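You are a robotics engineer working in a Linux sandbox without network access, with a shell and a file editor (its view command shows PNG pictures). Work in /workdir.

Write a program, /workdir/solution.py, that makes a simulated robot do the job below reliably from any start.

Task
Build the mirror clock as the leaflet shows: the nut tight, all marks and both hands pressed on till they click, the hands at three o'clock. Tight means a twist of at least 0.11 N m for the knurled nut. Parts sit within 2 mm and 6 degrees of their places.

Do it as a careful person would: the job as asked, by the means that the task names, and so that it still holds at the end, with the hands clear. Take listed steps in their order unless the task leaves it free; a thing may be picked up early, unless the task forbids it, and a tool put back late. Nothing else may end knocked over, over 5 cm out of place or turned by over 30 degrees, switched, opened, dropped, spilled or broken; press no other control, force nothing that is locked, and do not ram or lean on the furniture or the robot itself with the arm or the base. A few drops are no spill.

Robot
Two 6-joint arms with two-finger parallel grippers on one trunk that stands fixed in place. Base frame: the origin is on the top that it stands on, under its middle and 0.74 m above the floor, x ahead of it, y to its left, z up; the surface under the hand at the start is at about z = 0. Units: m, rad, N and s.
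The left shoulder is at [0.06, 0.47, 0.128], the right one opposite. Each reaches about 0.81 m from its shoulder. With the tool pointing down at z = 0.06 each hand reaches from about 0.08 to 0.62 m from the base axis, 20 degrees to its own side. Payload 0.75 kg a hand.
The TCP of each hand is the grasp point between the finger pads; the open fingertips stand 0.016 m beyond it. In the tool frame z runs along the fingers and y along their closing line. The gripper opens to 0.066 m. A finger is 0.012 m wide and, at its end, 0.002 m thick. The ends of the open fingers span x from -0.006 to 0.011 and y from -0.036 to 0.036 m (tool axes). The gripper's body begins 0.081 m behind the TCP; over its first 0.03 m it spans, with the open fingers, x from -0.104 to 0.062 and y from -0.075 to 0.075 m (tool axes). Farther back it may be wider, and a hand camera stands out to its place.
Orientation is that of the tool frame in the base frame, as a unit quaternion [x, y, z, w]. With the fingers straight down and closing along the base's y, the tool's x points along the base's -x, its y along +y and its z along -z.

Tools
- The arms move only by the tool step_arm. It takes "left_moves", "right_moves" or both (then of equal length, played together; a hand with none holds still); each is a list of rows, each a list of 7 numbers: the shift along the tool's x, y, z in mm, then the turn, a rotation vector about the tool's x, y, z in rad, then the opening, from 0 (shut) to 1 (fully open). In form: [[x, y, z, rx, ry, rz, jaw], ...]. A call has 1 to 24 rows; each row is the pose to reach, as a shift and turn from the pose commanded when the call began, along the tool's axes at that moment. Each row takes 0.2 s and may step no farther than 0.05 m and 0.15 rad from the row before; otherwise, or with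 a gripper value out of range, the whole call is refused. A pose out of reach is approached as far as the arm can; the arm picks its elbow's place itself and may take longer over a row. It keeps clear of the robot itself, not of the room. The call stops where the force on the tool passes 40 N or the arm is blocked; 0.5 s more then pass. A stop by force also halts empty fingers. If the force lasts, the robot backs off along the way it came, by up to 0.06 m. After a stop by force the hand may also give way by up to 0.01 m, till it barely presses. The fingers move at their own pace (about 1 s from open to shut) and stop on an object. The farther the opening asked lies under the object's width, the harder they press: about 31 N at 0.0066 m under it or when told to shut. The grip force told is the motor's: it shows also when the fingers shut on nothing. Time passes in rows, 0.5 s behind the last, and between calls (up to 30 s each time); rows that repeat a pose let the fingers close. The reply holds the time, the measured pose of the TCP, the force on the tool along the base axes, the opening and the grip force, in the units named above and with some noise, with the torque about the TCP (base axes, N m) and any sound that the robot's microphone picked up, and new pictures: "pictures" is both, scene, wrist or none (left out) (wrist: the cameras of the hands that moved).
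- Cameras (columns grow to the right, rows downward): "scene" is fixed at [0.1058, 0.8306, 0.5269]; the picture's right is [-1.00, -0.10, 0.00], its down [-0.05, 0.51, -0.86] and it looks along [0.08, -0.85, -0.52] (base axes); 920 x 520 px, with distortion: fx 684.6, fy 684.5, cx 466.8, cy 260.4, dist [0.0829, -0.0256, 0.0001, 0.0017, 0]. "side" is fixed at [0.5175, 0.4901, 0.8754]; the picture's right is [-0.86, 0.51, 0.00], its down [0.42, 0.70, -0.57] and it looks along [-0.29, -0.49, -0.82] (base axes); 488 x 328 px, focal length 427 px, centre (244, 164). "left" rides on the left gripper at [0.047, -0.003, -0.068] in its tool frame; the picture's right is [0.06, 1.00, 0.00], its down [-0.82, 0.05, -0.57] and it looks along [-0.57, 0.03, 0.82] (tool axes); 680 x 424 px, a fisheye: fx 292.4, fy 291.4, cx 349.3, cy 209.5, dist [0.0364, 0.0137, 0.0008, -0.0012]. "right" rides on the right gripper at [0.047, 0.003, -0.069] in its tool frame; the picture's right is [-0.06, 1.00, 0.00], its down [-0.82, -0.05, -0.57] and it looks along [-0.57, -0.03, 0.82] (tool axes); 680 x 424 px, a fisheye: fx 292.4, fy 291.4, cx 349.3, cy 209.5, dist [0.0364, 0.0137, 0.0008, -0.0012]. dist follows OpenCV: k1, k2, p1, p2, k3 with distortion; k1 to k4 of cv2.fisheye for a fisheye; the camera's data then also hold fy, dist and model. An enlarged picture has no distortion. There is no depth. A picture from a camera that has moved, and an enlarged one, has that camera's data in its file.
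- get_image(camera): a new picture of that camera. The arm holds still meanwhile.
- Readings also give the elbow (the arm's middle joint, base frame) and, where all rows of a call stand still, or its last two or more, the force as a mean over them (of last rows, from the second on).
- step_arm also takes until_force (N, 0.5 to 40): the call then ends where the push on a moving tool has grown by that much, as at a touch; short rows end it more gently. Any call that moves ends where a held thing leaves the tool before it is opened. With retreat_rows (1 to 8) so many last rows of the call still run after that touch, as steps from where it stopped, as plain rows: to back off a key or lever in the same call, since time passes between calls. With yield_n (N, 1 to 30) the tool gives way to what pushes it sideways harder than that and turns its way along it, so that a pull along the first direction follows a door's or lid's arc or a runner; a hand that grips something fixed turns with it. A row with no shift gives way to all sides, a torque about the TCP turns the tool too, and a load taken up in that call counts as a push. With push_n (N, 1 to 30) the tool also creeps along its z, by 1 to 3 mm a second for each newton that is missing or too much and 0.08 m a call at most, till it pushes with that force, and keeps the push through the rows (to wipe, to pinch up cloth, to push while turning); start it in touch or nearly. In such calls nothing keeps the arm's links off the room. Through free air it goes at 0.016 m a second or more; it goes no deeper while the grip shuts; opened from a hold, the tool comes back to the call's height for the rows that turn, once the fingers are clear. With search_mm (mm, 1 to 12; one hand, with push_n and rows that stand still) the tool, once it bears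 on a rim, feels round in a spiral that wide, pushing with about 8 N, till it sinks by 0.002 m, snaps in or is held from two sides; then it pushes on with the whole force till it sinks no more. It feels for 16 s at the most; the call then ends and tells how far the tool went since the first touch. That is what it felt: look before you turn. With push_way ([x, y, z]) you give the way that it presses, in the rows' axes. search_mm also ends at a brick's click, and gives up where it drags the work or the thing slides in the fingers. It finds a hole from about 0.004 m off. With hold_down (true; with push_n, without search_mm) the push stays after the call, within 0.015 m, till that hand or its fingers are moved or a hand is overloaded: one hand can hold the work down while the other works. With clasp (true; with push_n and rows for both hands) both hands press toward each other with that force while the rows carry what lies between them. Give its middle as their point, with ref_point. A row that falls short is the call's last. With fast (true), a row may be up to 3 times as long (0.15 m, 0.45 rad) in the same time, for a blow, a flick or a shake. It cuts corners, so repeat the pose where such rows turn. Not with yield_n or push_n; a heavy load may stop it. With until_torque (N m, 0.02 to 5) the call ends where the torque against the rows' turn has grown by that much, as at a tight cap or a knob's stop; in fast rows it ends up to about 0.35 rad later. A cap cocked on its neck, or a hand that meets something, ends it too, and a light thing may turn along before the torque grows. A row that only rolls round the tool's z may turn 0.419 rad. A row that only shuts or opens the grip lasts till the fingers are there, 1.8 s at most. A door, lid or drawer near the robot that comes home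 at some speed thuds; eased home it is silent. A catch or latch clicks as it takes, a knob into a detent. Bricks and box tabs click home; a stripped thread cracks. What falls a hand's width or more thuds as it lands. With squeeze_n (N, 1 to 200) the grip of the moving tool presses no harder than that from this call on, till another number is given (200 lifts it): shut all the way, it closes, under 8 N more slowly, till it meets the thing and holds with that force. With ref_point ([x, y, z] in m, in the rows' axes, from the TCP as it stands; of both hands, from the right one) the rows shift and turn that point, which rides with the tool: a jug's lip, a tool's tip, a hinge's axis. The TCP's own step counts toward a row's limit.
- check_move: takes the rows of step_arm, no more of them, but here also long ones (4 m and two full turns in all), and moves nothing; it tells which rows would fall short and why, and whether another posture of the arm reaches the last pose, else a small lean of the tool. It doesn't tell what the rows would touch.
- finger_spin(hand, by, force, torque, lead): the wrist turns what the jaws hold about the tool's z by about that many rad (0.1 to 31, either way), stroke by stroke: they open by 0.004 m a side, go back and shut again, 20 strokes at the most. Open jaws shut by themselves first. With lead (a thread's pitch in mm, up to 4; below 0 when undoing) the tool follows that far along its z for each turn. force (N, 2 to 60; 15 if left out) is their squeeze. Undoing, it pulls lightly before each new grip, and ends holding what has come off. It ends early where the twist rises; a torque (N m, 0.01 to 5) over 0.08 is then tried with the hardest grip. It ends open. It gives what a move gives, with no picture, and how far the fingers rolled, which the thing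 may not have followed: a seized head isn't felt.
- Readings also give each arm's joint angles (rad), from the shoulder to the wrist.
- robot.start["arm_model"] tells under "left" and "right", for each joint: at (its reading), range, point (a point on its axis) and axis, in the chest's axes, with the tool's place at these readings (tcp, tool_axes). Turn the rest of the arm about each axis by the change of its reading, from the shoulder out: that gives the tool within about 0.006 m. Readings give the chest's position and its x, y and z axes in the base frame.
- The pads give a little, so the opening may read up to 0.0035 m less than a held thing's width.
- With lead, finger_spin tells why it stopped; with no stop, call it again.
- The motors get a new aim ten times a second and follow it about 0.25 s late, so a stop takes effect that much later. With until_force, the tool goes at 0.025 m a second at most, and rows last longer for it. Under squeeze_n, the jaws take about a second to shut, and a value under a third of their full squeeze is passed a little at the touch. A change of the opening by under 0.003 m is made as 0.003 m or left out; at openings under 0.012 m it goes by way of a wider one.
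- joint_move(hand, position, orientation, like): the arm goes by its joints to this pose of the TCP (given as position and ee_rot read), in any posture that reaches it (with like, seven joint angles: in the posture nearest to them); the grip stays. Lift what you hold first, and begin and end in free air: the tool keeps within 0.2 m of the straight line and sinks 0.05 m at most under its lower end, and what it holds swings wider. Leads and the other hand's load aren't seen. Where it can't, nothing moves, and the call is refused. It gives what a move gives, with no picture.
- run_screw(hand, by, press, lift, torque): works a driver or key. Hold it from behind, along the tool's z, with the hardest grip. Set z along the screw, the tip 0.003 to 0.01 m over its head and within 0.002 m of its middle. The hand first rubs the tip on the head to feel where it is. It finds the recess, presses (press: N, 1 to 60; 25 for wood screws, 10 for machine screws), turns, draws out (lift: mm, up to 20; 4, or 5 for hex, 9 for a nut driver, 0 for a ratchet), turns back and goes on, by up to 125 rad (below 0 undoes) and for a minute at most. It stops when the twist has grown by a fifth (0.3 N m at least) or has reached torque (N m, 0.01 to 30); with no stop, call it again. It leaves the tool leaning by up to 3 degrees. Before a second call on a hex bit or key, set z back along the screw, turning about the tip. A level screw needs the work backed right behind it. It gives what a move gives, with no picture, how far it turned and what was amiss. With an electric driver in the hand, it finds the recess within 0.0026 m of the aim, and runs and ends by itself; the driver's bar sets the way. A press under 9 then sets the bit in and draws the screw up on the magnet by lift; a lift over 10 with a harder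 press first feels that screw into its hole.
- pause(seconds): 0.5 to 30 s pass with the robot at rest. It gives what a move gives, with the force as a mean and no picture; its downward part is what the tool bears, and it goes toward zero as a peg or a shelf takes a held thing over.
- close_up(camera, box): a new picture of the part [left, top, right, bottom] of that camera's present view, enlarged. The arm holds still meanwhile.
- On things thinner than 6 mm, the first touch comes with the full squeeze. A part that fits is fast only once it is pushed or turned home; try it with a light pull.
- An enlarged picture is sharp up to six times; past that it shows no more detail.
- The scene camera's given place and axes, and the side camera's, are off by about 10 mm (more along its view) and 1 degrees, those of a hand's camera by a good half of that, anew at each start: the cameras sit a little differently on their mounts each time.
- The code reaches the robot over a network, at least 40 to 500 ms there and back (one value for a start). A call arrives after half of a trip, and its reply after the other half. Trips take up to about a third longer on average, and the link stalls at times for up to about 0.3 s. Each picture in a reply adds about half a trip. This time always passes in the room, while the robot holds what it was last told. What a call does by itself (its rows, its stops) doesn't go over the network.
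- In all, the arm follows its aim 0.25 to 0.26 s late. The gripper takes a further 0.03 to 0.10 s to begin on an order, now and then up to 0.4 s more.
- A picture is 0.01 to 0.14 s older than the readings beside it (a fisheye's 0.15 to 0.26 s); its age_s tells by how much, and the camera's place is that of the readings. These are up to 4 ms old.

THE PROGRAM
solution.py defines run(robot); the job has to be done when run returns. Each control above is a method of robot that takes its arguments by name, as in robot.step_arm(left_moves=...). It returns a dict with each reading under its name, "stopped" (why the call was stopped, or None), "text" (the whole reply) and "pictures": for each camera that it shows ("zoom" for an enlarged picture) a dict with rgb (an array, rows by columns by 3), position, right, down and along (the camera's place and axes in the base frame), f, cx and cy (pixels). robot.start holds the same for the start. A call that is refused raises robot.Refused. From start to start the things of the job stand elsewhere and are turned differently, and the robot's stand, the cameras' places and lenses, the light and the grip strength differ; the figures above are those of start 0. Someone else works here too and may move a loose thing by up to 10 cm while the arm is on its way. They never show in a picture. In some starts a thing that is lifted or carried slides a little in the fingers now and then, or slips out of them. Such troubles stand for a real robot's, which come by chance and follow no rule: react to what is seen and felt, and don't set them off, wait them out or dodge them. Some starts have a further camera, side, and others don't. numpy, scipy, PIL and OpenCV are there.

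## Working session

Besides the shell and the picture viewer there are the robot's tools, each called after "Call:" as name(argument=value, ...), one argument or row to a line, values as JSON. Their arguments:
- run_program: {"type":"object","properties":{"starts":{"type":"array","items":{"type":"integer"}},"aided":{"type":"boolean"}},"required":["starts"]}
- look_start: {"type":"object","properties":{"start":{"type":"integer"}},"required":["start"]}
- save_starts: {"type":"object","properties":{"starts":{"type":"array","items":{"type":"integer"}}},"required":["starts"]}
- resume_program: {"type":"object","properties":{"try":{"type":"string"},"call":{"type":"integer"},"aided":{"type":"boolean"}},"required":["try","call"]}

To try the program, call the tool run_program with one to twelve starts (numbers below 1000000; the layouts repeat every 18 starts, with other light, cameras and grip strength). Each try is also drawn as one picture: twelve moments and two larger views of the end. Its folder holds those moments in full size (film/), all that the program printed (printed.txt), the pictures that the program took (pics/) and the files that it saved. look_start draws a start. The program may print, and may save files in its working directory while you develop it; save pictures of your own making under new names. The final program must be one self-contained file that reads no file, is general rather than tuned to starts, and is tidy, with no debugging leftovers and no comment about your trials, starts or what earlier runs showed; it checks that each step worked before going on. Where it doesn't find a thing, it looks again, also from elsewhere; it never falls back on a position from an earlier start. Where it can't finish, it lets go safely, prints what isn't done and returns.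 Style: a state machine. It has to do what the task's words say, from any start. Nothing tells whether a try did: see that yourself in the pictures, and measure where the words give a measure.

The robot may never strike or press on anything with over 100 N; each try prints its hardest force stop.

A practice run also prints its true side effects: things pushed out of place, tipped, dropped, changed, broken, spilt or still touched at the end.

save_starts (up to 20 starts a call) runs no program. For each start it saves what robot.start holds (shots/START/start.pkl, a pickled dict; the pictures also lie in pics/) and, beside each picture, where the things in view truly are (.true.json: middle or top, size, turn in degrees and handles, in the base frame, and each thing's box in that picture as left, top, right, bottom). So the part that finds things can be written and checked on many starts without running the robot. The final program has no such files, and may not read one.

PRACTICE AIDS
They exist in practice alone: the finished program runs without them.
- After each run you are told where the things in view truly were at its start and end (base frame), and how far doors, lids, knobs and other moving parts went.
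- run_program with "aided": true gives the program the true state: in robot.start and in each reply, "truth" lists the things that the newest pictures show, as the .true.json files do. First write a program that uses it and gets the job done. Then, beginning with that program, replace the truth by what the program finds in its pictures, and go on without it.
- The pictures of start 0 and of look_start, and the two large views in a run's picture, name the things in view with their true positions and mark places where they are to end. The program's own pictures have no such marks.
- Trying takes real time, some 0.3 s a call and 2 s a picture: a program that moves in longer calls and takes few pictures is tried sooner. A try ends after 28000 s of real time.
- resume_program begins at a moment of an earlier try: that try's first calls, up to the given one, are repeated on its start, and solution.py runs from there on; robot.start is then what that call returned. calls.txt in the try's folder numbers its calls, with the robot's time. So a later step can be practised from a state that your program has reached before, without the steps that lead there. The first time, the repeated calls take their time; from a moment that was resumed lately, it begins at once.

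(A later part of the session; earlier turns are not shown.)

```bash
cd /workdir && cat src/h_job.py | head -480
```

```text
# ---------------------------------------------------------------- the job

SPINDLE_TOP = 0.038
TIGHT = 0.14  # N m, with a margin over the 0.11 asked
ASKEW = np.radians(4)  # likewise, under the 6 degrees allowed
PATIENCE = {'choose': 60, 'look': 40, 'survey': 5, 'screw': 5}  # tries of a state for one part; 12 for the others


class Seat:
    """Where a part belongs, in the dial frame. It comes free `entry` above that, and is let go within `engaged` of it."""

    def __init__(self, kind, place, entry, engaged, hour=None):
        self.kind, self.place, self.entry, self.engaged = kind, place, entry, engaged
        self.name = kind.name + (f' at {hour}' if hour else '')
        self.clicks = kind.is_mark or kind.is_hand


def leaflet():
    """The seats in the leaflet's order."""
    seats = [Seat(kind, socket_pose(hour) @ pose(rot_z(np.pi / 4), -0.005 * UP), 0.005, 0.0025, hour)
             for kind, hours in ((RED, (12, 3, 6, 9)), (YELLOW, (1, 5, 7, 11)), (GREEN, (2, 4, 8, 10))) for hour in hours]
    return seats + [Seat(kind, pose(rot_z(yaw), z * UP), SPINDLE_TOP - z, engaged) for kind, yaw, z, engaged in (
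        (ROSETTE, 0, 0, 0.002), (NUT, 0, 0.010, 0.006), (HOUR_HAND, -np.pi / 2, 0.021, 0.003), (MINUTE_HAND, 0, 0.0315, 0.003))]


def solids(kind, T):
    return [(points, points[:, 2].max()) for points in (apply(T, solid) for solid in kind.solids)]


class Thing:
    """A loose part: at first only a blob that may be of several kinds, and with a pose once it is recognised."""

    def __init__(self, blob):
        self.colour, self.shunned, self.doubts, self.sightings = blob.colour, [], 0, 1
        self.glimpse(blob)

    def glimpse(self, blob):
        self.kinds, self.place, self.outline, self.distance = blob.kinds(), blob.place, blob.outline, blob.distance
        self.pose = None

    def know(self, kind, T):
        self.kinds, self.place, self.pose = [kind], apply(T, kind.centre), T

    def shapes(self):
        return [(self.outline, self.place[2] + 0.01)] if self.pose is None else solids(self.kinds[0], self.pose)


class Job:
    """The state machine. Each state is a method that does one step and returns the next state."""

    def __init__(self, robot):
        self.robot = robot
        self.arms = [Arm(robot, side) for side in ('left', 'right')]
        self.todo, self.done, self.things = leaflet(), [], []
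        self.dial = self.leaflet_at = None
        self.seat = self.thing = self.held = self.grip_width = self.goal = None
        self.calibrated = self.dial_seen = self.tightened = False
        self.tries = Counter()  # of each state, since the last part was seated

    def run(self):
        state = self.calibrate
        while state:
            self.tries[state.__name__] += 1
            try:
                state = state()
            except (Trouble, self.robot.Refused) as trouble:
                print(f'{self.seat.name if self.seat else "start"}, {state.__name__}: {trouble}')
                state = None if state == self.give_up else self.recover
            if state not in (None, self.give_up) and self.tries[state.__name__] >= PATIENCE.get(state.__name__, 12):
                state = self.give_up
        print('Not done: ' + ', '.join(seat.name for seat in self.todo) if self.todo else 'The clock is built.')

    # ------------------------------------------------------------ getting about

    def relief(self, without=None):
        shapes = [(ring(0.055, 0, 16), 0.09), (np.r_[ring(0.025, 0, 12), ring(0.025, 0, 12) - [0.1, 0, 0]], TALL)]
        for arm in self.arms:
            shapes += [(ring(radius, 0, 24) + arm.chain.shoulder, top) for radius, top in ((0.1, 0.01), (0.072, 0.07), (0.055, TALL))]
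        if self.dial is not None:
            shapes += [(lattice([0.2 + 0.44 * z, 0.5], [-0.23, 0.23], [0]) + self.leaflet_at, z + 0.04) for z in np.arange(0, 0.3, 0.04)]
            shapes += [(ring(radius, 0, 48) + self.dial[:3, 3], self.dial[2, 3] + top)
                       for radius, top in ((DIAL_RADIUS, 0), (0.004, SPINDLE_TOP))]
        for seat in self.done:
            shapes += solids(seat.kind, self.dial @ seat.place)
        for thing in self.things:
            shapes += thing.shapes() if thing is not without else []
        return Relief(shapes)

    def points(self, opening):
        """Points on the gripper and on what it holds, in the hand frame."""
        if self.held is None:
            return hand_points(max(opening, self.arm.width))
        return np.r_[hand_points(self.arm.width), apply(self.held, self.seat.kind.cloud)]

    def travel(self, goal, opening=None):
        arm = self.arm
        arm.sync()
        arm.go(goal, opening, via=plan_path(arm, self.relief(), goal, self.points(opening or 0)))
        if not near(arm.hand, goal, 0.015, 0.12):
            raise Trouble(f'the {arm.side} arm did not get there')

    def post(self, bearing, span, z, heading=0.0, lean=0.0):
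        """A hand pose given from the working arm's shoulder."""
        turn = pose(rot_z(bearing), self.arm.chain.shoulder * [1, 1, 0])
        return turn @ pose(rot_z(heading) @ rot_y(lean), [span, 0, z])

    def over_dial(self, back, aside, z, heading=0.0, lean=0.0):
        """A hand pose given from the dial's middle, as seen from the working arm's shoulder."""
        chain, middle = self.arm.chain, self.dial[:3, 3]
        span = min(chain.span(middle) - back, 0.51)
        return self.post(chain.bearing(middle) + aside / span, span, z, heading, lean)

    def on_dial(self, place):
        return norm((place - self.dial[:3, 3])[:2]) < DIAL_RADIUS and place[2] > 0.025

    def park(self):
        place = self.post(0.0, 0.25, 0.17)
        if not near(self.arm.hand, place, 0.03, 0.3):
            self.travel(place)

    def use(self, arm):
        if arm is not self.arm:
            self.park()
            self.arm = arm

    def nearest_arm(self, point):
        return min(self.arms, key=lambda arm: arm.chain.span(point))

    def lift_clear(self):
        """Lifts the hand straight up till it, and what it holds, is clear of all below."""
        arm = self.arm
        rise = self.relief().rise(apply(arm.hand, self.points(0)), Relief.TIGHT)[0]
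        arm.go(lifted(arm.hand, float(np.clip(rise + 0.012, 0.02, 0.07))), shift=0.012)

    def holding(self):
        return self.held is not None and abs(self.arm.width - self.grip_width + 0.0012) < 0.003

    def let_go(self):
        arm = self.arm
        if arm.synced or self.holding():
            arm.bear(arm.hand, 0)
        self.held = None
        arm.grip(arm.width + SPARE)

    # ------------------------------------------------------------ seeing

    def dial_in(self, picture):
        """The dial's pose in the camera's frame and its covariance, or None."""
        to_camera = inv(self.arm.camera(picture))
        seen = None if self.dial is None else fit_dial(picture, to_camera @ self.dial)
        if seen is None:
            rough = spot_dial(picture, inv(to_camera))
            seen = None if rough is None else fit_dial(picture, to_camera @ rough)
        return seen

    def see_dial(self):
        picture = self.arm.photo()
        seen = self.dial_in(picture)
        self.dial_seen = seen is not None
        if not self.dial_seen:
            raise Trouble('the dial is not in sight')
        self.dial = self.arm.camera(picture) @ seen[0]

    def blobs(self, picture):
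        """The blobs in a picture that may be loose parts."""
        camera = self.arm.camera(picture)
        taken = [(seat.kind.colour, apply(self.dial @ seat.place, seat.kind.centre)) for seat in self.done]
        taken += [('yellow', apply(self.dial, z * UP)) for z in (0.01, 0.025)]

        def loose(blob):
            ray = unit(blob.place - camera[:3, 3])
            off_trunk = norm(blob.place[:2]) > (0.12 if blob.colour == 'white' else 0.055)
            return (blob.whole and blob.distance < 0.48 and off_trunk and -0.1 < blob.place[0] < self.leaflet_at[0] + 0.23
                    and all(colour != blob.colour or norm(np.cross(point - blob.place, ray)) > 0.014 for colour, point in taken))
        return [blob for blob in find_blobs(picture, camera, self.dial) if loose(blob)]

    def glance(self):
        """Takes a picture and notes the parts in it."""
        blobs = self.blobs(self.arm.photo())
        for blob in blobs:
            known = [thing for thing in self.things if thing.colour == blob.colour and norm(thing.place - blob.place) < 0.022]
            if not known:
                self.things.append(Thing(blob))
                continue
            thing = min(known, key=lambda thing: norm(thing.place - blob.place))
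            thing.sightings += 1
            if thing.pose is None and thing.kinds and blob.distance < thing.distance:
                thing.glimpse(blob)
        return blobs

    def measure(self, kind, guesses, leash):
        """The part's pose near one of the guesses, from an enlarged picture, and how well the picture bears it out."""
        arm = self.arm
        middle, half = (kind.middle + [0.012, 0, 0], 0.032) if kind.is_hand else (kind.middle, kind.radius + 0.011)
        picture = arm.zoom(apply(guesses[0], middle), half)
        camera, fitter = arm.camera(picture), Fitter(picture, arm.mount, arm.width)
        best = guesses[0], 0.0
        for guess in guesses:
            def held_by(T):
                T = camera @ T
                return leash(apply(T, kind.middle) - apply(guess, kind.middle), rotvec(T[:3, :3] @ guess[:3, :3].T))
            T, score = fitter.refine(kind, inv(camera) @ guess, held_by, (0.004, 0.002, 0.0012, 0.0007, 0.0004))
            if score > best[1]:
                best = camera @ T, score
            if score > 0.75:
                break
        return best

    def inspect(self):
        """Measures where the dial is and how the part sits in the fingers."""
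        arm, kind = self.arm, self.seat.kind
        if not self.holding():
            raise Trouble('the part is no longer in the hand')
        self.see_dial()
        hand = arm.camera(arm.picture) @ inv(arm.mount)
        give = np.array([0.01, 0.0005, 0.003, 0.02, 0.05, 0.3 if kind.is_hand else 0.05])
        slips = [pose(rot_y(turn), [aside, 0, -drop]) for aside, drop, turn in (
            (0, 0, 0), (0, 0.004, 0), (0, 0, 0.3), (0, 0, -0.3), (0.004, 0, 0), (-0.004, 0, 0))]
        guesses = [hand @ slip @ self.held @ turn for turn in kind.skews for slip in slips]
        part, score = self.measure(kind, guesses, lambda shift, turn: np.r_[shift @ hand[:3, :3], turn @ hand[:3, :3]] / give)
        if score < 0.45:
            raise Trouble('the part is not seen well in the hand')
        self.held = inv(hand) @ part

    def measure_seated(self, heights):
        """The part's pose relative to its seat, where it sits about one of these heights above that; or None."""
        self.see_dial()
        kind, seat = self.seat.kind, self.dial @ self.seat.place
        give = np.array([0.0001, 0.0001, 0.01, 0.01, 0.01, 1])
        guesses = [lifted(seat, height) @ turn for turn in kind.skews for height in heights]
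        part, score = self.measure(kind, guesses, lambda shift, turn: np.r_[shift, turn] / give)
        return inv(seat) @ part if score > 0.5 else None

    def views(self, point, wish=lambda rays: 0):
        """Takes the hand to one view of the point after another, and yields the direction toward the camera in each."""
        arm, used = self.arm, []
        for _ in range(4):
            self.travel(plan_view(arm, self.relief(), point,
                                  lambda rays: wish(rays) + sum(12 * np.exp((rays @ ray - 1) / 0.08) for ray in used)), FULL_OPENING)
            used.append(unit((arm.hand @ arm.mount)[:3, 3] - point))
            yield used[-1]

    # ------------------------------------------------------------ states: finding things

    def calibrate(self):
        """Finds the dial, and from several views of it the true shape of each arm."""
        calibration = Calibration(self.arms)

        def take_in(picture):
            seen = self.dial_in(picture)
            if seen is not None:
                if calibration.dial is None:
                    rough = self.arm.camera(picture) @ seen[0]
                    calibration.begin(pose(rot_z(yaw_of(rough)), [*rough[:2, 3], DIAL_Z]))
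                calibration.add(self.arm, picture, *seen[:2])
                self.dial = calibration.dial
                self.leaflet_at = self.dial[:3, 3] * [1, 1, 0]
        for self.arm in self.arms:
            self.arm.find_mount()
            take_in(self.arm.picture)
        for arm in self.arms[::-1]:
            self.use(arm)
            for bearing in (-1.1, -0.8, -1.4):
                if self.dial is None:
                    self.travel(self.post(bearing * arm.sign, 0.42, 0.22, lean=0.2))
                    take_in(arm.photo())
            if self.dial is None:
                continue
            for view in ((0.06, 0, 0.14), (0.05, 0.04, 0.12, -1.1), (0.14, 0, 0.12, 0, -0.35), (0.05, -0.04, 0.12, 1.1)):
                self.travel(self.over_dial(*view))
                take_in(arm.photo())
        if min(len(views) for views in calibration.views.values()) < 3 or not calibration.agrees():
            raise Trouble('the views of the dial are too few or do not agree')
        self.calibrated = self.dial_seen = True
        return self.survey

    def survey(self):
        """Both arms look over their sides of the table, each time from other places."""
        turn = (0, 0.3, -0.3)[(self.tries['survey'] - 1) % 3]
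        self.things = []
        for arm in sorted(self.arms, key=lambda arm: arm is not self.arm):
            self.use(arm)
            for bearing, span, lean in ((-0.85, 0.40, 0.3), (-1.25, 0.25, 0.45), (-0.3, 0.23, 0.45)):
                self.travel(self.post((bearing + turn) * arm.sign, span, 0.2, 2 * turn, lean), 0.004)
                self.glance()
        return self.choose

    def choose(self):
        """Takes up the leaflet's next step: a part for it, a seat and an arm."""
        if not self.todo:
            return self.finish
        kind = self.todo[0].kind
        things = [thing for thing in self.things if kind in thing.kinds]
        if not things:
            return self.survey
        self.thing = thing = min(things, key=lambda thing: thing.doubts + 2 * (thing.sightings < 2) - self.on_dial(thing.place)
                                 + self.arm.chain.span(thing.place))
        owner = self.nearest_arm(thing.place)
        self.seat = min((seat for seat in self.todo if seat.kind is kind), key=lambda seat: sum(
            arm.chain.span((self.dial @ seat.place)[:3, 3]) ** 8 * (1 if arm is owner else -1) for arm in self.arms))
        part, relief = pose(p=thing.place - kind.centre) if thing.pose is None else thing.pose, self.relief(thing)
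        costs = {arm: plan_grasp(arm, relief, kind, part, self.dial @ self.seat.place, thing.shunned)[2] for arm in self.arms}
        self.use(min(self.arms, key=lambda arm: min(costs[arm], 500) + (arm is not owner) * (3 if thing.pose is None else 0.5)))
        return self.look

    def look(self):
        """Looks closely at the chosen thing, from further sides while it is unclear what it is or which end is up."""
        arm, thing = self.arm, self.thing
        thing.doubts += 1
        best, missed = (None, None, 0.0), 0

        def end_on(rays):
            return 30 * (np.abs(rays @ best[1][:3, 2]) < 0.45) if best[2] > 0.6 and best[0].is_mark else 0

        def at_thing(blobs):
            return sorted((blob for blob in blobs if blob.colour == thing.colour and norm(blob.place - thing.place) < 0.03),
                          key=lambda blob: norm(blob.place - thing.place))
        for ray in self.views(thing.place, end_on):
            size = max([0.02, *(blob.length for blob in at_thing(self.glance())), *(2 * kind.radius for kind in thing.kinds)])
            picture = arm.zoom(thing.place, size / 2 + 0.012 + 0.015 * missed)
            blobs = at_thing(self.blobs(picture))
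            missed += not blobs
            if blobs:
                levels = self.dial[2, 3] - np.array([0, 0.005]) if self.on_dial(blobs[0].place) else np.array([0, MAT_Z])
                kind, part, score = recognise(Fitter(picture, arm.mount, arm.width), arm.camera(picture), blobs[0], levels)
                if kind and kind.is_mark and abs(ray @ part[:3, 2]) < 0.3:
                    score = min(score, 0.61)
                if score > best[2]:
                    best = kind, part, score
            if best[2] > 0.75 or missed >= min(thing.sightings, 2):
                break
        if best[2] > 0.6:
            thing.know(*best[:2])
            return self.pick if best[0] is self.seat.kind else self.choose
        if best[0] is None:
            self.things.remove(thing)
            if thing.sightings > 1:
                self.look_round(thing.place)
        elif thing.doubts >= 2:
            thing.kinds = []
        return self.choose

    def look_round(self, point):
        """Looks for parts near a point from above, from two sides."""
        for side in (1, -1):
            wish = unit(rot_z(self.arm.chain.bearing(point)) @ [-0.3, 0.3 * side, 1])
            self.travel(plan_view(self.arm, self.relief(), point + 0.06 * UP, lambda rays: 40 * (1 - rays @ wish)), 0.004)
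            self.glance()

    # ------------------------------------------------------------ states: moving a part

    def pick(self):
        arm, thing, kind = self.arm, self.thing, self.seat.kind
        for again in (True, False):
            grasp, self.grip_width, _ = plan_grasp(arm, self.relief(thing), kind, thing.pose, self.dial @ self.seat.place,
                                                   thing.shunned)
            if grasp is None:
                raise Trouble('the part is out of reach')
            if not again or near(arm.hand, grasp @ VIEW, 0.02, 0.35):
                break
            self.travel(grasp @ VIEW, FULL_OPENING)
            arm.photo()
            part, score = self.measure(kind, [thing.pose], lambda shift, turn: np.r_[shift / 0.003, turn / [0.01, 0.01, 0.05]])
            if score < 0.5:
                return self.look
            thing.know(kind, part)
        thing.shunned.append(grasp)
        held = inv(grasp) @ thing.pose
        above = grasp @ pose(p=[0, 0, 0.016])
        arm.go(above, min(kind.width + SPARE, FULL_OPENING), via=[grasp @ pose(p=[0, 0, 0.035])], shift=0.015)
        arm.settle(grasp @ pose(p=[0, 0, 0.011]), 0.0015, 0.002)
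        arm.correct(arm.miss(grasp), True)
        if arm.miss(grasp)[2] < -0.0055:
            raise Trouble('the fingers do not get down round the part')
        arm.settle(grasp, 0.002, 0.0012, 2)
        if arm.miss(grasp)[2] < -0.002:
            arm.bear(arm.hand, 0)
        arm.grip(0)
        held[[0, 2], 3] += (apply(inv(arm.hand), apply(thing.pose, kind.middle)) - apply(held, kind.middle))[[0, 2]]
        self.held = held
        if not self.holding():
            raise Trouble('the fingers did not close on the part')
        self.things = [other for other in self.things if norm(other.place - thing.place) > 0.012]
        self.lift_clear()
        return self.carry

    def carry(self):
        """Brings the part over its seat and measures both there, till the plan no longer changes."""
        arm = self.arm
        for rounds in range(4):
            self.goal = plan_seating(arm, self.relief(), self.seat.kind, self.dial @ self.seat.place, self.held)
            if self.goal is None or self.held[2, 2] < 0.9:
                return self.set_down
            hover = lifted(self.goal, self.seat.entry + 0.011)
            if rounds and near(arm.hand, hover, 0.007, 0.1):
                return self.insert
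            self.travel(hover)
            self.inspect()
        raise Trouble('the part does not come to rest over its seat')

    def set_down(self):
        """Sets the part on the dial's face, to take it anew in a better way or with the other arm."""
        arm, kind = self.arm, self.seat.kind
        next_arm = self.nearest_arm((self.dial @ self.seat.place)[:3, 3])
        for rounds in range(2):
            spot = plan_spot(arm, self.relief(), kind, self.held, self.dial, next_arm)
            if rounds == 0 or not near(arm.hand, lifted(spot, 0.012), 0.007, 0.1):
                self.travel(lifted(spot, 0.012))
            if rounds == 0:
                with suppress(Trouble):
                    self.inspect()
            if not self.holding():
                raise Trouble('the part is no longer in the hand')
        arm.settle(lifted(spot, 0.004), 0.003, 0.0015, 2)
        for _ in range(5):
            height = arm.hand[2, 3]
            arm.bear(spot, 2.5)
            if arm.hand[2, 3] > height - 0.0005 and arm.miss(spot)[2] > -0.002:
                break
        self.thing.know(kind, arm.hand @ self.held)
        self.thing.shunned, self.thing.doubts = [], -1
        self.let_go()
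        arm.go(arm.hand @ pose(p=[0, 0, 0.03]), shift=0.012)
        self.things.append(self.thing)
        return self.choose

    def height(self):
        return self.arm.hand[2, 3] - self.goal[2, 3]

    def work_down(self):
        """Lowers the held part to where it is engaged, and wiggles it where it catches. Tells whether it got there."""
        arm, catches, caught = self.arm, 0, False
        while self.height() > self.seat.engaged:
            before = self.height()
            if caught or before < self.seat.engaged + 0.005 or before > self.seat.entry - 0.001:
                arm.bear(self.goal, 3)
            else:
                arm.correct(arm.miss(lifted(self.goal, before - 0.005)), True)
            caught = self.height() > max(before - 0.0008, self.seat.engaged)
            if caught:
                catches += 1
                if catches > 5:
                    return False
                arm.bear(self.goal, 1)
                arm.wiggle(0.0006 + 0.0003 * catches)
        return True

    def push(self, forces):
        """Bears down harder and harder till it clicks."""
        for force in forces:
            if not self.arm.clicked:
                self.arm.bear(self.goal, force)

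    def insert(self):
        """Puts the held part into its socket or onto the spindle, and pushes it home as far as the grip allows."""
        arm, seat = self.arm, self.seat
        arm.clicked = False
        arm.settle(lifted(self.goal, seat.entry + 0.004), 0.001, 0.0015)
        arm.correct(arm.miss(lifted(self.goal, seat.entry - 0.001)), False)
        if not self.work_down() and self.tries['insert'] % 3:
            raise Trouble('the part does not go in')
        if seat.kind.is_hand and not arm.clicked:
            with suppress(Trouble):
                self.inspect()
                self.goal = self.dial @ seat.place @ inv(self.held)
                arm.bear(self.goal, 2, rows=5)
        self.push((6, 9, 12) if seat.clicks else (3,))
        if not self.holding():
            raise Trouble('the part is no longer in the hand')
        self.let_go()
        arm.go(lifted(self.goal, self.height() + seat.kind.height + 0.002), shift=0.008)
        return self.screw if seat.kind is NUT else self.press if seat.kind.is_mark and not arm.clicked else self.check

    def press(self):
        """Presses on the part's top with the fingertips."""
        arm, kind = self.arm, self.seat.kind
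```

```bash
cd /workdir && sed -n 478,610p src/h_job.py; cat src/g_plan.py
```

```text
    def press(self):
        """Presses on the part's top with the fingertips."""
        arm, kind = self.arm, self.seat.kind
        turn = self.goal[:3, :3]
        corner = turn @ [-0.005 * np.clip(turn[2, 0] / 0.05, -1, 1), 0, 0]
        top = apply(self.dial @ self.seat.place, (kind.height - 0.001 * (kind is MINUTE_HAND)) * UP)
        self.goal = pose(turn, top - corner)
        self.travel(lifted(self.goal, 0.012))
        arm.grip(0.011 if kind.is_mark else 0.007)
        arm.settle(lifted(self.goal, 0.006), 0.0012, 0.002)
        arm.correct(arm.miss(lifted(self.goal, 0.001)), False)
        self.push((4, 9, 14, 18, 22, 25, 28))
        arm.bear(self.goal, 0)
        arm.go(lifted(self.goal, 0.012), shift=0.008)
        return self.check

    def screw(self):
        """Runs the nut down stroke by stroke, and tightens it with a last slow one."""
        self.use(self.nearest_arm(self.dial[:3, 3]))
        arm, height, snug = self.arm, self.seat.engaged, False

        def grasp(offset):
            place = apply(self.dial @ self.seat.place, (NUT.tips + 0.0005) * UP)
            return pose(rot_z(arm.chain.bearing(place) + 2.6), place) @ pose(p=[-offset, 0, 0])
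        for _ in range(18):
            hover = lifted(grasp(0.002), height + 0.013)
            if norm(arm.miss(hover)[:3]) < 0.015:
                arm.roll(2.6 - arm.chain.heading(arm.hand), 0.4)
            self.travel(hover, NUT.width + SPARE)
            nut = self.measure_seated([height, 0.009, 0.001])
            if nut is None:
                return self.check
            snug = nut[2, 3] < 0.0012 and (snug or height - nut[2, 3] < 0.0001)
            height = nut[2, 3]
            self.goal = grasp(0.0005 if snug else 0.002)
            arm.settle(lifted(self.goal, height + 0.005), 0.0015, 0.002)
            arm.settle(lifted(self.goal, height), 0.0012, 0.001)
            arm.grip(0)
            self.held, self.grip_width = inv(self.goal) @ self.dial @ self.seat.place, NUT.width
            self.work_down()
            arm.bear(self.goal, 4)
            if snug:
                arm.roll(-0.6, 0.027, until_torque=TIGHT)
            else:
                arm.roll(-5.2, 0.22, until_torque=0.07)
            resisted = bool(arm.stopped) and self.holding()
            self.let_go()
            arm.go(lifted(arm.hand, 0.012), shift=0.008)
            arm.sync()
            if snug and resisted:
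                self.tightened = True
                return self.check
            snug = resisted
        raise Trouble('the nut does not get tight')

    def check(self):
        """Makes sure that the part is seated: by its click or its tightness, and by sight where that is not enough."""
        arm, seat, kind = self.arm, self.seat, self.seat.kind
        if self.tightened if kind is NUT else kind.is_mark and arm.clicked:
            return self.tick_off
        for _ in self.views(apply(self.dial @ seat.place, 0.008 * UP)):
            part = self.measure_seated(np.linspace(0, seat.entry, 4))
            if part is not None:
                break
        else:
            raise Trouble('the part is not seen on its seat')
        skew = min(abs(wrap(yaw_of(part @ turn))) for turn in kind.turns)
        if kind is NUT:
            return self.screw
        if seat.clicks and arm.clicked:
            if skew > ASKEW:
                print(f'The {kind.name} stands {np.degrees(skew):.1f} degrees off.')
            return self.tick_off
        if part[2, 3] < seat.engaged + 0.001 and (skew < ASKEW or kind.is_mark):
            if not seat.clicks:
                return self.tick_off
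            if self.tries['press'] < 2 * self.tries['insert']:
                return self.press
        self.thing.know(kind, self.dial @ seat.place @ part)
        self.thing.shunned = []
        self.things.append(self.thing)
        return self.pick

    def tick_off(self):
        self.todo.remove(self.seat)
        self.done.append(self.seat)
        self.tries.clear()
        return self.choose

    # ------------------------------------------------------------ states: trouble and the end

    def recover(self):
        """Gets the hand clear, and finds out how things stand."""
        arm = self.arm
        if not self.holding():
            self.held = None
            arm.grip(arm.width + SPARE)
        place = arm.hand[:3, 3].copy()
        self.lift_clear()
        arm.sync()
        if not self.calibrated:
            return self.calibrate
        if not self.dial_seen:
            return self.find_dial
        if self.holding():
            return self.set_down if self.tries['carry'] % 3 == 0 else self.carry
        place[2] = 0.014
        self.look_round(place)
        return self.choose

    def find_dial(self):
        """Looks for the dial from higher up, each time from another side."""
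        back, aside = ((0.05, 0), (0.05, 0.09), (0.05, -0.09), (0.14, 0))[(self.tries['find_dial'] - 1) % 4]
        self.travel(self.over_dial(back, aside, 0.19))
        self.see_dial()
        return self.recover

    def give_up(self):
        if self.holding():
            self.set_down()
        self.lift_clear()
        self.finish()

    def finish(self):
        self.park()


def run(robot):
    Job(robot).run()


# ---------------------------------------------------------------- planning

WRIST = np.array([0.003, 0, 0.216])  # in the hand frame
VIEW = pose(p=[-0.012, 0, 0.05])  # from a grasp to where the hand looks at it
TALL = 1.0
LEANS = np.array([pose(rot_y(a)) for a in np.linspace(-0.6, 0.6, 13)])
YAWS = np.array([pose(rot_z(a)) for a in np.arange(24) * np.pi / 12])
CRUISE = 0.09  # the least height of a longer move
SPARE = 0.013  # by how much the fingers open beyond a part


def lattice(xs, ys, zs):
    return np.stack(np.meshgrid(xs, ys, zs), -1).reshape(-1, 3)


def hand_points(opening):
    """Points on the gripper in the hand frame; all but the fingers' are set low to leave them more room."""
    fingers = [lattice([-0.0065 - 0.3 * z, 0.0055 + 0.2 * z],
                       np.outer([-1, 1], [opening / 2, min(opening / 2 + 0.002 + 0.5 * z, 0.075)]).ravel(), [z])
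               for z in (0, 0.005, 0.01, 0.018, 0.028, 0.04, 0.055)]
    rail = lattice([-0.03, 0, 0.03], np.linspace(-0.078, 0.078, 7), [0.075])
    bracket = lattice(np.linspace(0.03, 0.11, 4), [-0.03, 0, 0.03], [0.088, 0.14])
    camera = lattice([-0.065, -0.045, -0.025], [-0.025, 0, 0.025], [0.062])
    return np.concatenate([*fingers, rail, bracket, camera, ring(0.035, 0, 8) + WRIST])


class Relief:
    """A height map of what stands on the table, made of convex shapes: each is some points and its top."""

    STEP, CORNER, SHAPE = 0.002, np.array([-0.3, -0.8]), (800, 550)
    TIGHT, WIDE = 0.002, 0.012

    def __init__(self, shapes):
        heights = np.zeros(self.SHAPE, np.float32)
        for points, top in sorted(shapes, key=lambda shape: shape[1]):
            cv2.fillConvexPoly(heights, cv2.convexHull(self.cells(points)), float(top))
        self.maps = {margin: cv2.dilate(heights, cv2.getStructuringElement(cv2.MORPH_ELLIPSE, (size, size)))
                     for margin in (self.TIGHT, self.WIDE) for size in [2 * round(margin / self.STEP) + 1]}

    def cells(self, points):
        cells = np.round((points[..., :2] - self.CORNER) / self.STEP)
        return np.clip(cells, 0, np.array(self.SHAPE[::-1]) - 1).astype(np.int32)

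    def rise(self, points, margin):
        """How far each set of points has to rise to clear all low things, and whether a tall one is in its way."""
        cells = self.cells(points)
        heights = self.maps[margin][cells[..., 1], cells[..., 0]]
        return (np.where(heights < TALL, heights, 0) - points[..., 2]).max(-1), (heights >= TALL).any(-1)

    def crowding(self, arm, hands, points):
        """The cost of how near to other things the hand, with these points, and the forearm come in each pose."""
        wrist = (hands[:, :3, :3] @ WRIST + hands[:, :3, 3])[:, None]
        back = (arm.chain.shoulder - wrist) * [1, 1, 0]
        along = wrist + np.linspace(0, 1, 10)[:, None] * (back - 0.12 * unit(back))
        aside = 0.035 * np.cross(UP, unit(back))
        points = np.concatenate([points @ np.swapaxes(hands[:, :3, :3], 1, 2) + hands[:, None, :3, 3],
                                 along + aside, along - aside], 1)
        (tight, blocked), (wide, close) = self.rise(points, self.TIGHT), self.rise(points, self.WIDE)
        return np.where(blocked, np.inf, (tight > 0) * (40 + 2000 * tight) + 3 * (wide > 0) + 5 * close)

    def cost(self, arm, hands, points, steepest=np.pi):
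        """How awkward and how crowded each hand pose is; infinite where it cannot be had or leans more than `steepest`."""
        wrist = hands[..., :3, :3] @ WRIST + hands[..., :3, 3] - arm.chain.shoulder
        reach = np.linalg.norm(wrist + 0.03 * UP, axis=-1)
        tilt = np.arccos(np.clip(hands[..., 2, 2], -1, 1))
        heading = wrap(np.arctan2(hands[..., 1, 0], hands[..., 0, 0]) - np.arctan2(wrist[..., 1], wrist[..., 0]))
        costs = (tilt / 0.3) ** 2 + (heading / 1.5) ** 2 + (np.maximum(reach - 0.55, 0) / 0.025) ** 2
        possible = (reach < 0.597) & (np.abs(heading) < 2.85) & (tilt < steepest)
        costs[possible] += self.crowding(arm, hands[possible], points)
        return np.where(possible, costs, np.inf)


def cheapest(arm, hands, costs):
    """The index of the cheapest hand pose that the arm can take and rise from, or None."""
    for k in np.argsort(costs)[:min(200, np.isfinite(costs).sum())]:
        if arm.posture(hands[k]) is not None and arm.posture(lifted(hands[k], 0.03)) is not None:
            return k
    return None


def plan_view(arm, relief, point, dislike):
    """A pose from which the hand looks at the point; dislike(rays) is the cost of the directions toward the camera."""
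    hands = (pose(p=point) @ YAWS[:, None] @ LEANS[::2] @ VIEW).reshape(-1, 4, 4)
    rays = unit((hands @ arm.mount)[:, :3, 3] - point)
    k = cheapest(arm, hands, relief.cost(arm, hands, hand_points(FULL_OPENING)) + dislike(rays))
    if k is None:
        raise Trouble('no pose to look from')
    return hands[k]


def grasps(kind, part, floor):
    """Hand poses that take the part, the width between the fingers in each, and how much the floor keeps each too high."""
    depth = 0.004 if kind.is_mark else 0.003
    ways = [(turn[:3, 1], [0, 0, kind.tips + depth], kind.width) for turn in kind.turns]
    if kind.is_hand:
        ways.append((-ways[0][0], *ways[0][1:]))
    if kind.is_mark:
        ways += [(sense * UP, kind.middle, kind.height) for sense in (-1, 1)]
    tips = lattice([-0.005, 0.005], [-(kind.width + SPARE) / 2, (kind.width + SPARE) / 2], [0])
    hands, widths, lifts = [], [], []
    for axis, point, width in ways:
        across = part[:3, :3] @ axis
        if abs(across[2]) < 0.45:
            up = unit(UP - across[2] * across)
            leaning = pose(np.c_[np.cross(across, up), across, up], apply(part, point)) @ LEANS @ pose(p=-depth * UP)
            lift = np.maximum(floor + 0.0025 - (leaning[:, 2, :3] @ tips.T).min(1) - leaning[:, 2, 3], 0) / leaning[:, 2, 2]
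            leaning[:, :3, 3] += lift[:, None] * leaning[:, :3, 2]
            hands.append(leaning)
            widths += [width] * len(lift)
            lifts.append(lift)
    if not hands:
        raise Trouble(f'the {kind.name} lies so that it cannot be taken')
    return np.concatenate(hands), np.array(widths), np.concatenate(lifts)


def seating(arm, relief, kind, seat, helds):
    """For each way of holding the part and each of its turns: the hand pose that seats it, and its cost."""
    hands = seat @ kind.turns @ inv(helds)[:, None]
    return hands, relief.cost(arm, lifted(hands, 0.003), hand_points(kind.width + SPARE), 0.42)


def landing(kind, helds):
    """For each way of holding the part and each lean of the hand: the cost of how it lands when it is let go."""
    tilt = np.arccos(np.clip((LEANS @ helds[:, None])[..., 2, 2], -1, 1))
    lying = np.where((np.abs(tilt - np.pi / 2) < 0.42) & kind.is_mark, 30 + ((tilt - np.pi / 2) / 0.2) ** 2, np.inf)
    return np.where(tilt < 0.65, (tilt / 0.22) ** 2, lying)


def plan_grasp(arm, relief, kind, part, seat, shunned):
    """The hand pose that takes the part so that it can be seated, or else set down well; the width it takes, and its cost."""
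    foot = foot_of(kind, part)
    on_edge = 0.1 < tilt_of(part) < 1.2 and foot < MAT_Z / 2
    hands, widths, lifts = grasps(kind, part, foot + on_edge * (MAT_Z - 0.001))
    helds = inv(hands) @ part
    direct = seating(arm, relief, kind, seat, helds)[1].min(1)
    indirect = 12 + (landing(kind, helds) + (np.arccos(LEANS[:, 2, 2]) / 0.3) ** 2).min(1)
    costs = (relief.cost(arm, hands, hand_points(kind.width + SPARE)) + relief.crowding(arm, hands @ VIEW, hand_points(FULL_OPENING))
             + np.minimum(direct, indirect) + (lifts / 0.0015) ** 2 + (hands[:, 2, 1] / 0.12) ** 2)
    if kind is ROSETTE:
        costs += (helds[:, 0, 2] / 0.1) ** 2
    for hand in shunned:
        costs += 15 * (np.einsum('kij,ij->k', hands[:, :3, :3], hand[:3, :3]) > 1 + 2 * np.cos(0.35))
    k = cheapest(arm, hands, costs)
    return (None, None, np.inf) if k is None else (hands[k], widths[k], costs[k])


def plan_seating(arm, relief, kind, seat, held):
    """The hand pose in which the held part sits at its seat, or None if there is no good one."""
    hands, costs = (x[0] for x in seating(arm, relief, kind, seat, held[None]))
    k = cheapest(arm, hands, costs + 0.1 * np.linalg.norm(hands[:, :3, :3] - arm.hand[:3, :3], axis=(1, 2)))
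    return None if k is None else hands[k]


def plan_spot(arm, relief, kind, held, dial, next_arm):
    """A hand pose in which the held part rests on the dial's free face, where the next arm can take it."""
    parts = LEANS @ held
    leans = LEANS.copy()
    leans[:, :2, 3] = -(parts[:, :3, :3] @ kind.middle + parts[:, :3, 3])[:, :2]
    leans[:, 2, 3] = [-foot_of(kind, part) for part in parts]
    spots = np.array([pose(p=p) for p in apply(dial, np.r_[ring(0.046, 0, 12), ring(0.058, 0, 12)])])
    hands = spots[:, None, None] @ YAWS[:, None] @ leans
    far = np.array([max(next_arm.chain.span(spot[:3, 3]) - 0.45, 0) / 0.04 for spot in spots])
    points = np.r_[hand_points(arm.width + SPARE), apply(held, kind.cloud)]
    costs = relief.cost(arm, lifted(hands, 0.002), points) + landing(kind, held[None])[0] + far[:, None, None] ** 2
    hands = hands.reshape(-1, 4, 4)
    k = cheapest(arm, hands, costs.ravel() + 0.1 * np.linalg.norm(hands[:, :3, :3] - arm.hand[:3, :3], axis=(1, 2)))
    if k is None:
        raise Trouble(f'no place to set the {kind.name} down')
    return hands[k]


def plan_path(arm, relief, goal, points):
    """Poses by which the hand, with these points, gets to the goal: over low things, and round tall ones."""
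    chain, start = arm.chain, arm.hand
    if near(start, goal, 0.008, 0.15):
        return []
    free = [*(chain.shoulder + rot_z(-0.75 * arm.sign) @ [0.3, 0, 0])[:2], 0.1]
    turned_to = [pose(rot_z(chain.bearing(free) - chain.bearing(T[:3, 3])) @ T[:3, :3], free) for T in (start, goal)]
    best = None
    for stops in ([], turned_to[1:], turned_to[:1], turned_to):
        poses = [start]
        for a, b in zip([start, *stops], [*stops, goal]):
            count = 1 + int(max(norm(a[:3, 3] - b[:3, 3]) / 0.025, abs(chain.heading(a) - chain.heading(b)) / 0.13))
            poses += [chain.between(a, b, (k + 1) / count) for k in range(count)]
        crowding = relief.crowding(arm, lifted(np.array(poses), 0.5), points)
        faults = np.minimum(crowding / 50, 2).sum() + 0.5 * len(stops)
        if best is None or faults < best[0]:
            best = faults, poses
        if faults < 0.5:
            break
    poses = best[1]
    needs = np.array([T[2, 3] + max(relief.rise(apply(T, points), relief.WIDE)[0] + 0.01, 0) for T in poses])
    needs = np.max([needs, np.r_[needs[1:], 0], np.r_[0, needs[:-1]]], 0).clip(CRUISE * (not near(start, goal, 0.08, np.pi)))
    heights = np.minimum(np.maximum.accumulate(needs), np.maximum.accumulate(needs[::-1])[::-1])
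    poses = [lifted(T, z - T[2, 3]) for T, z in zip(poses, heights)]
    return [T for T in poses if arm.posture(T) is not None]
```

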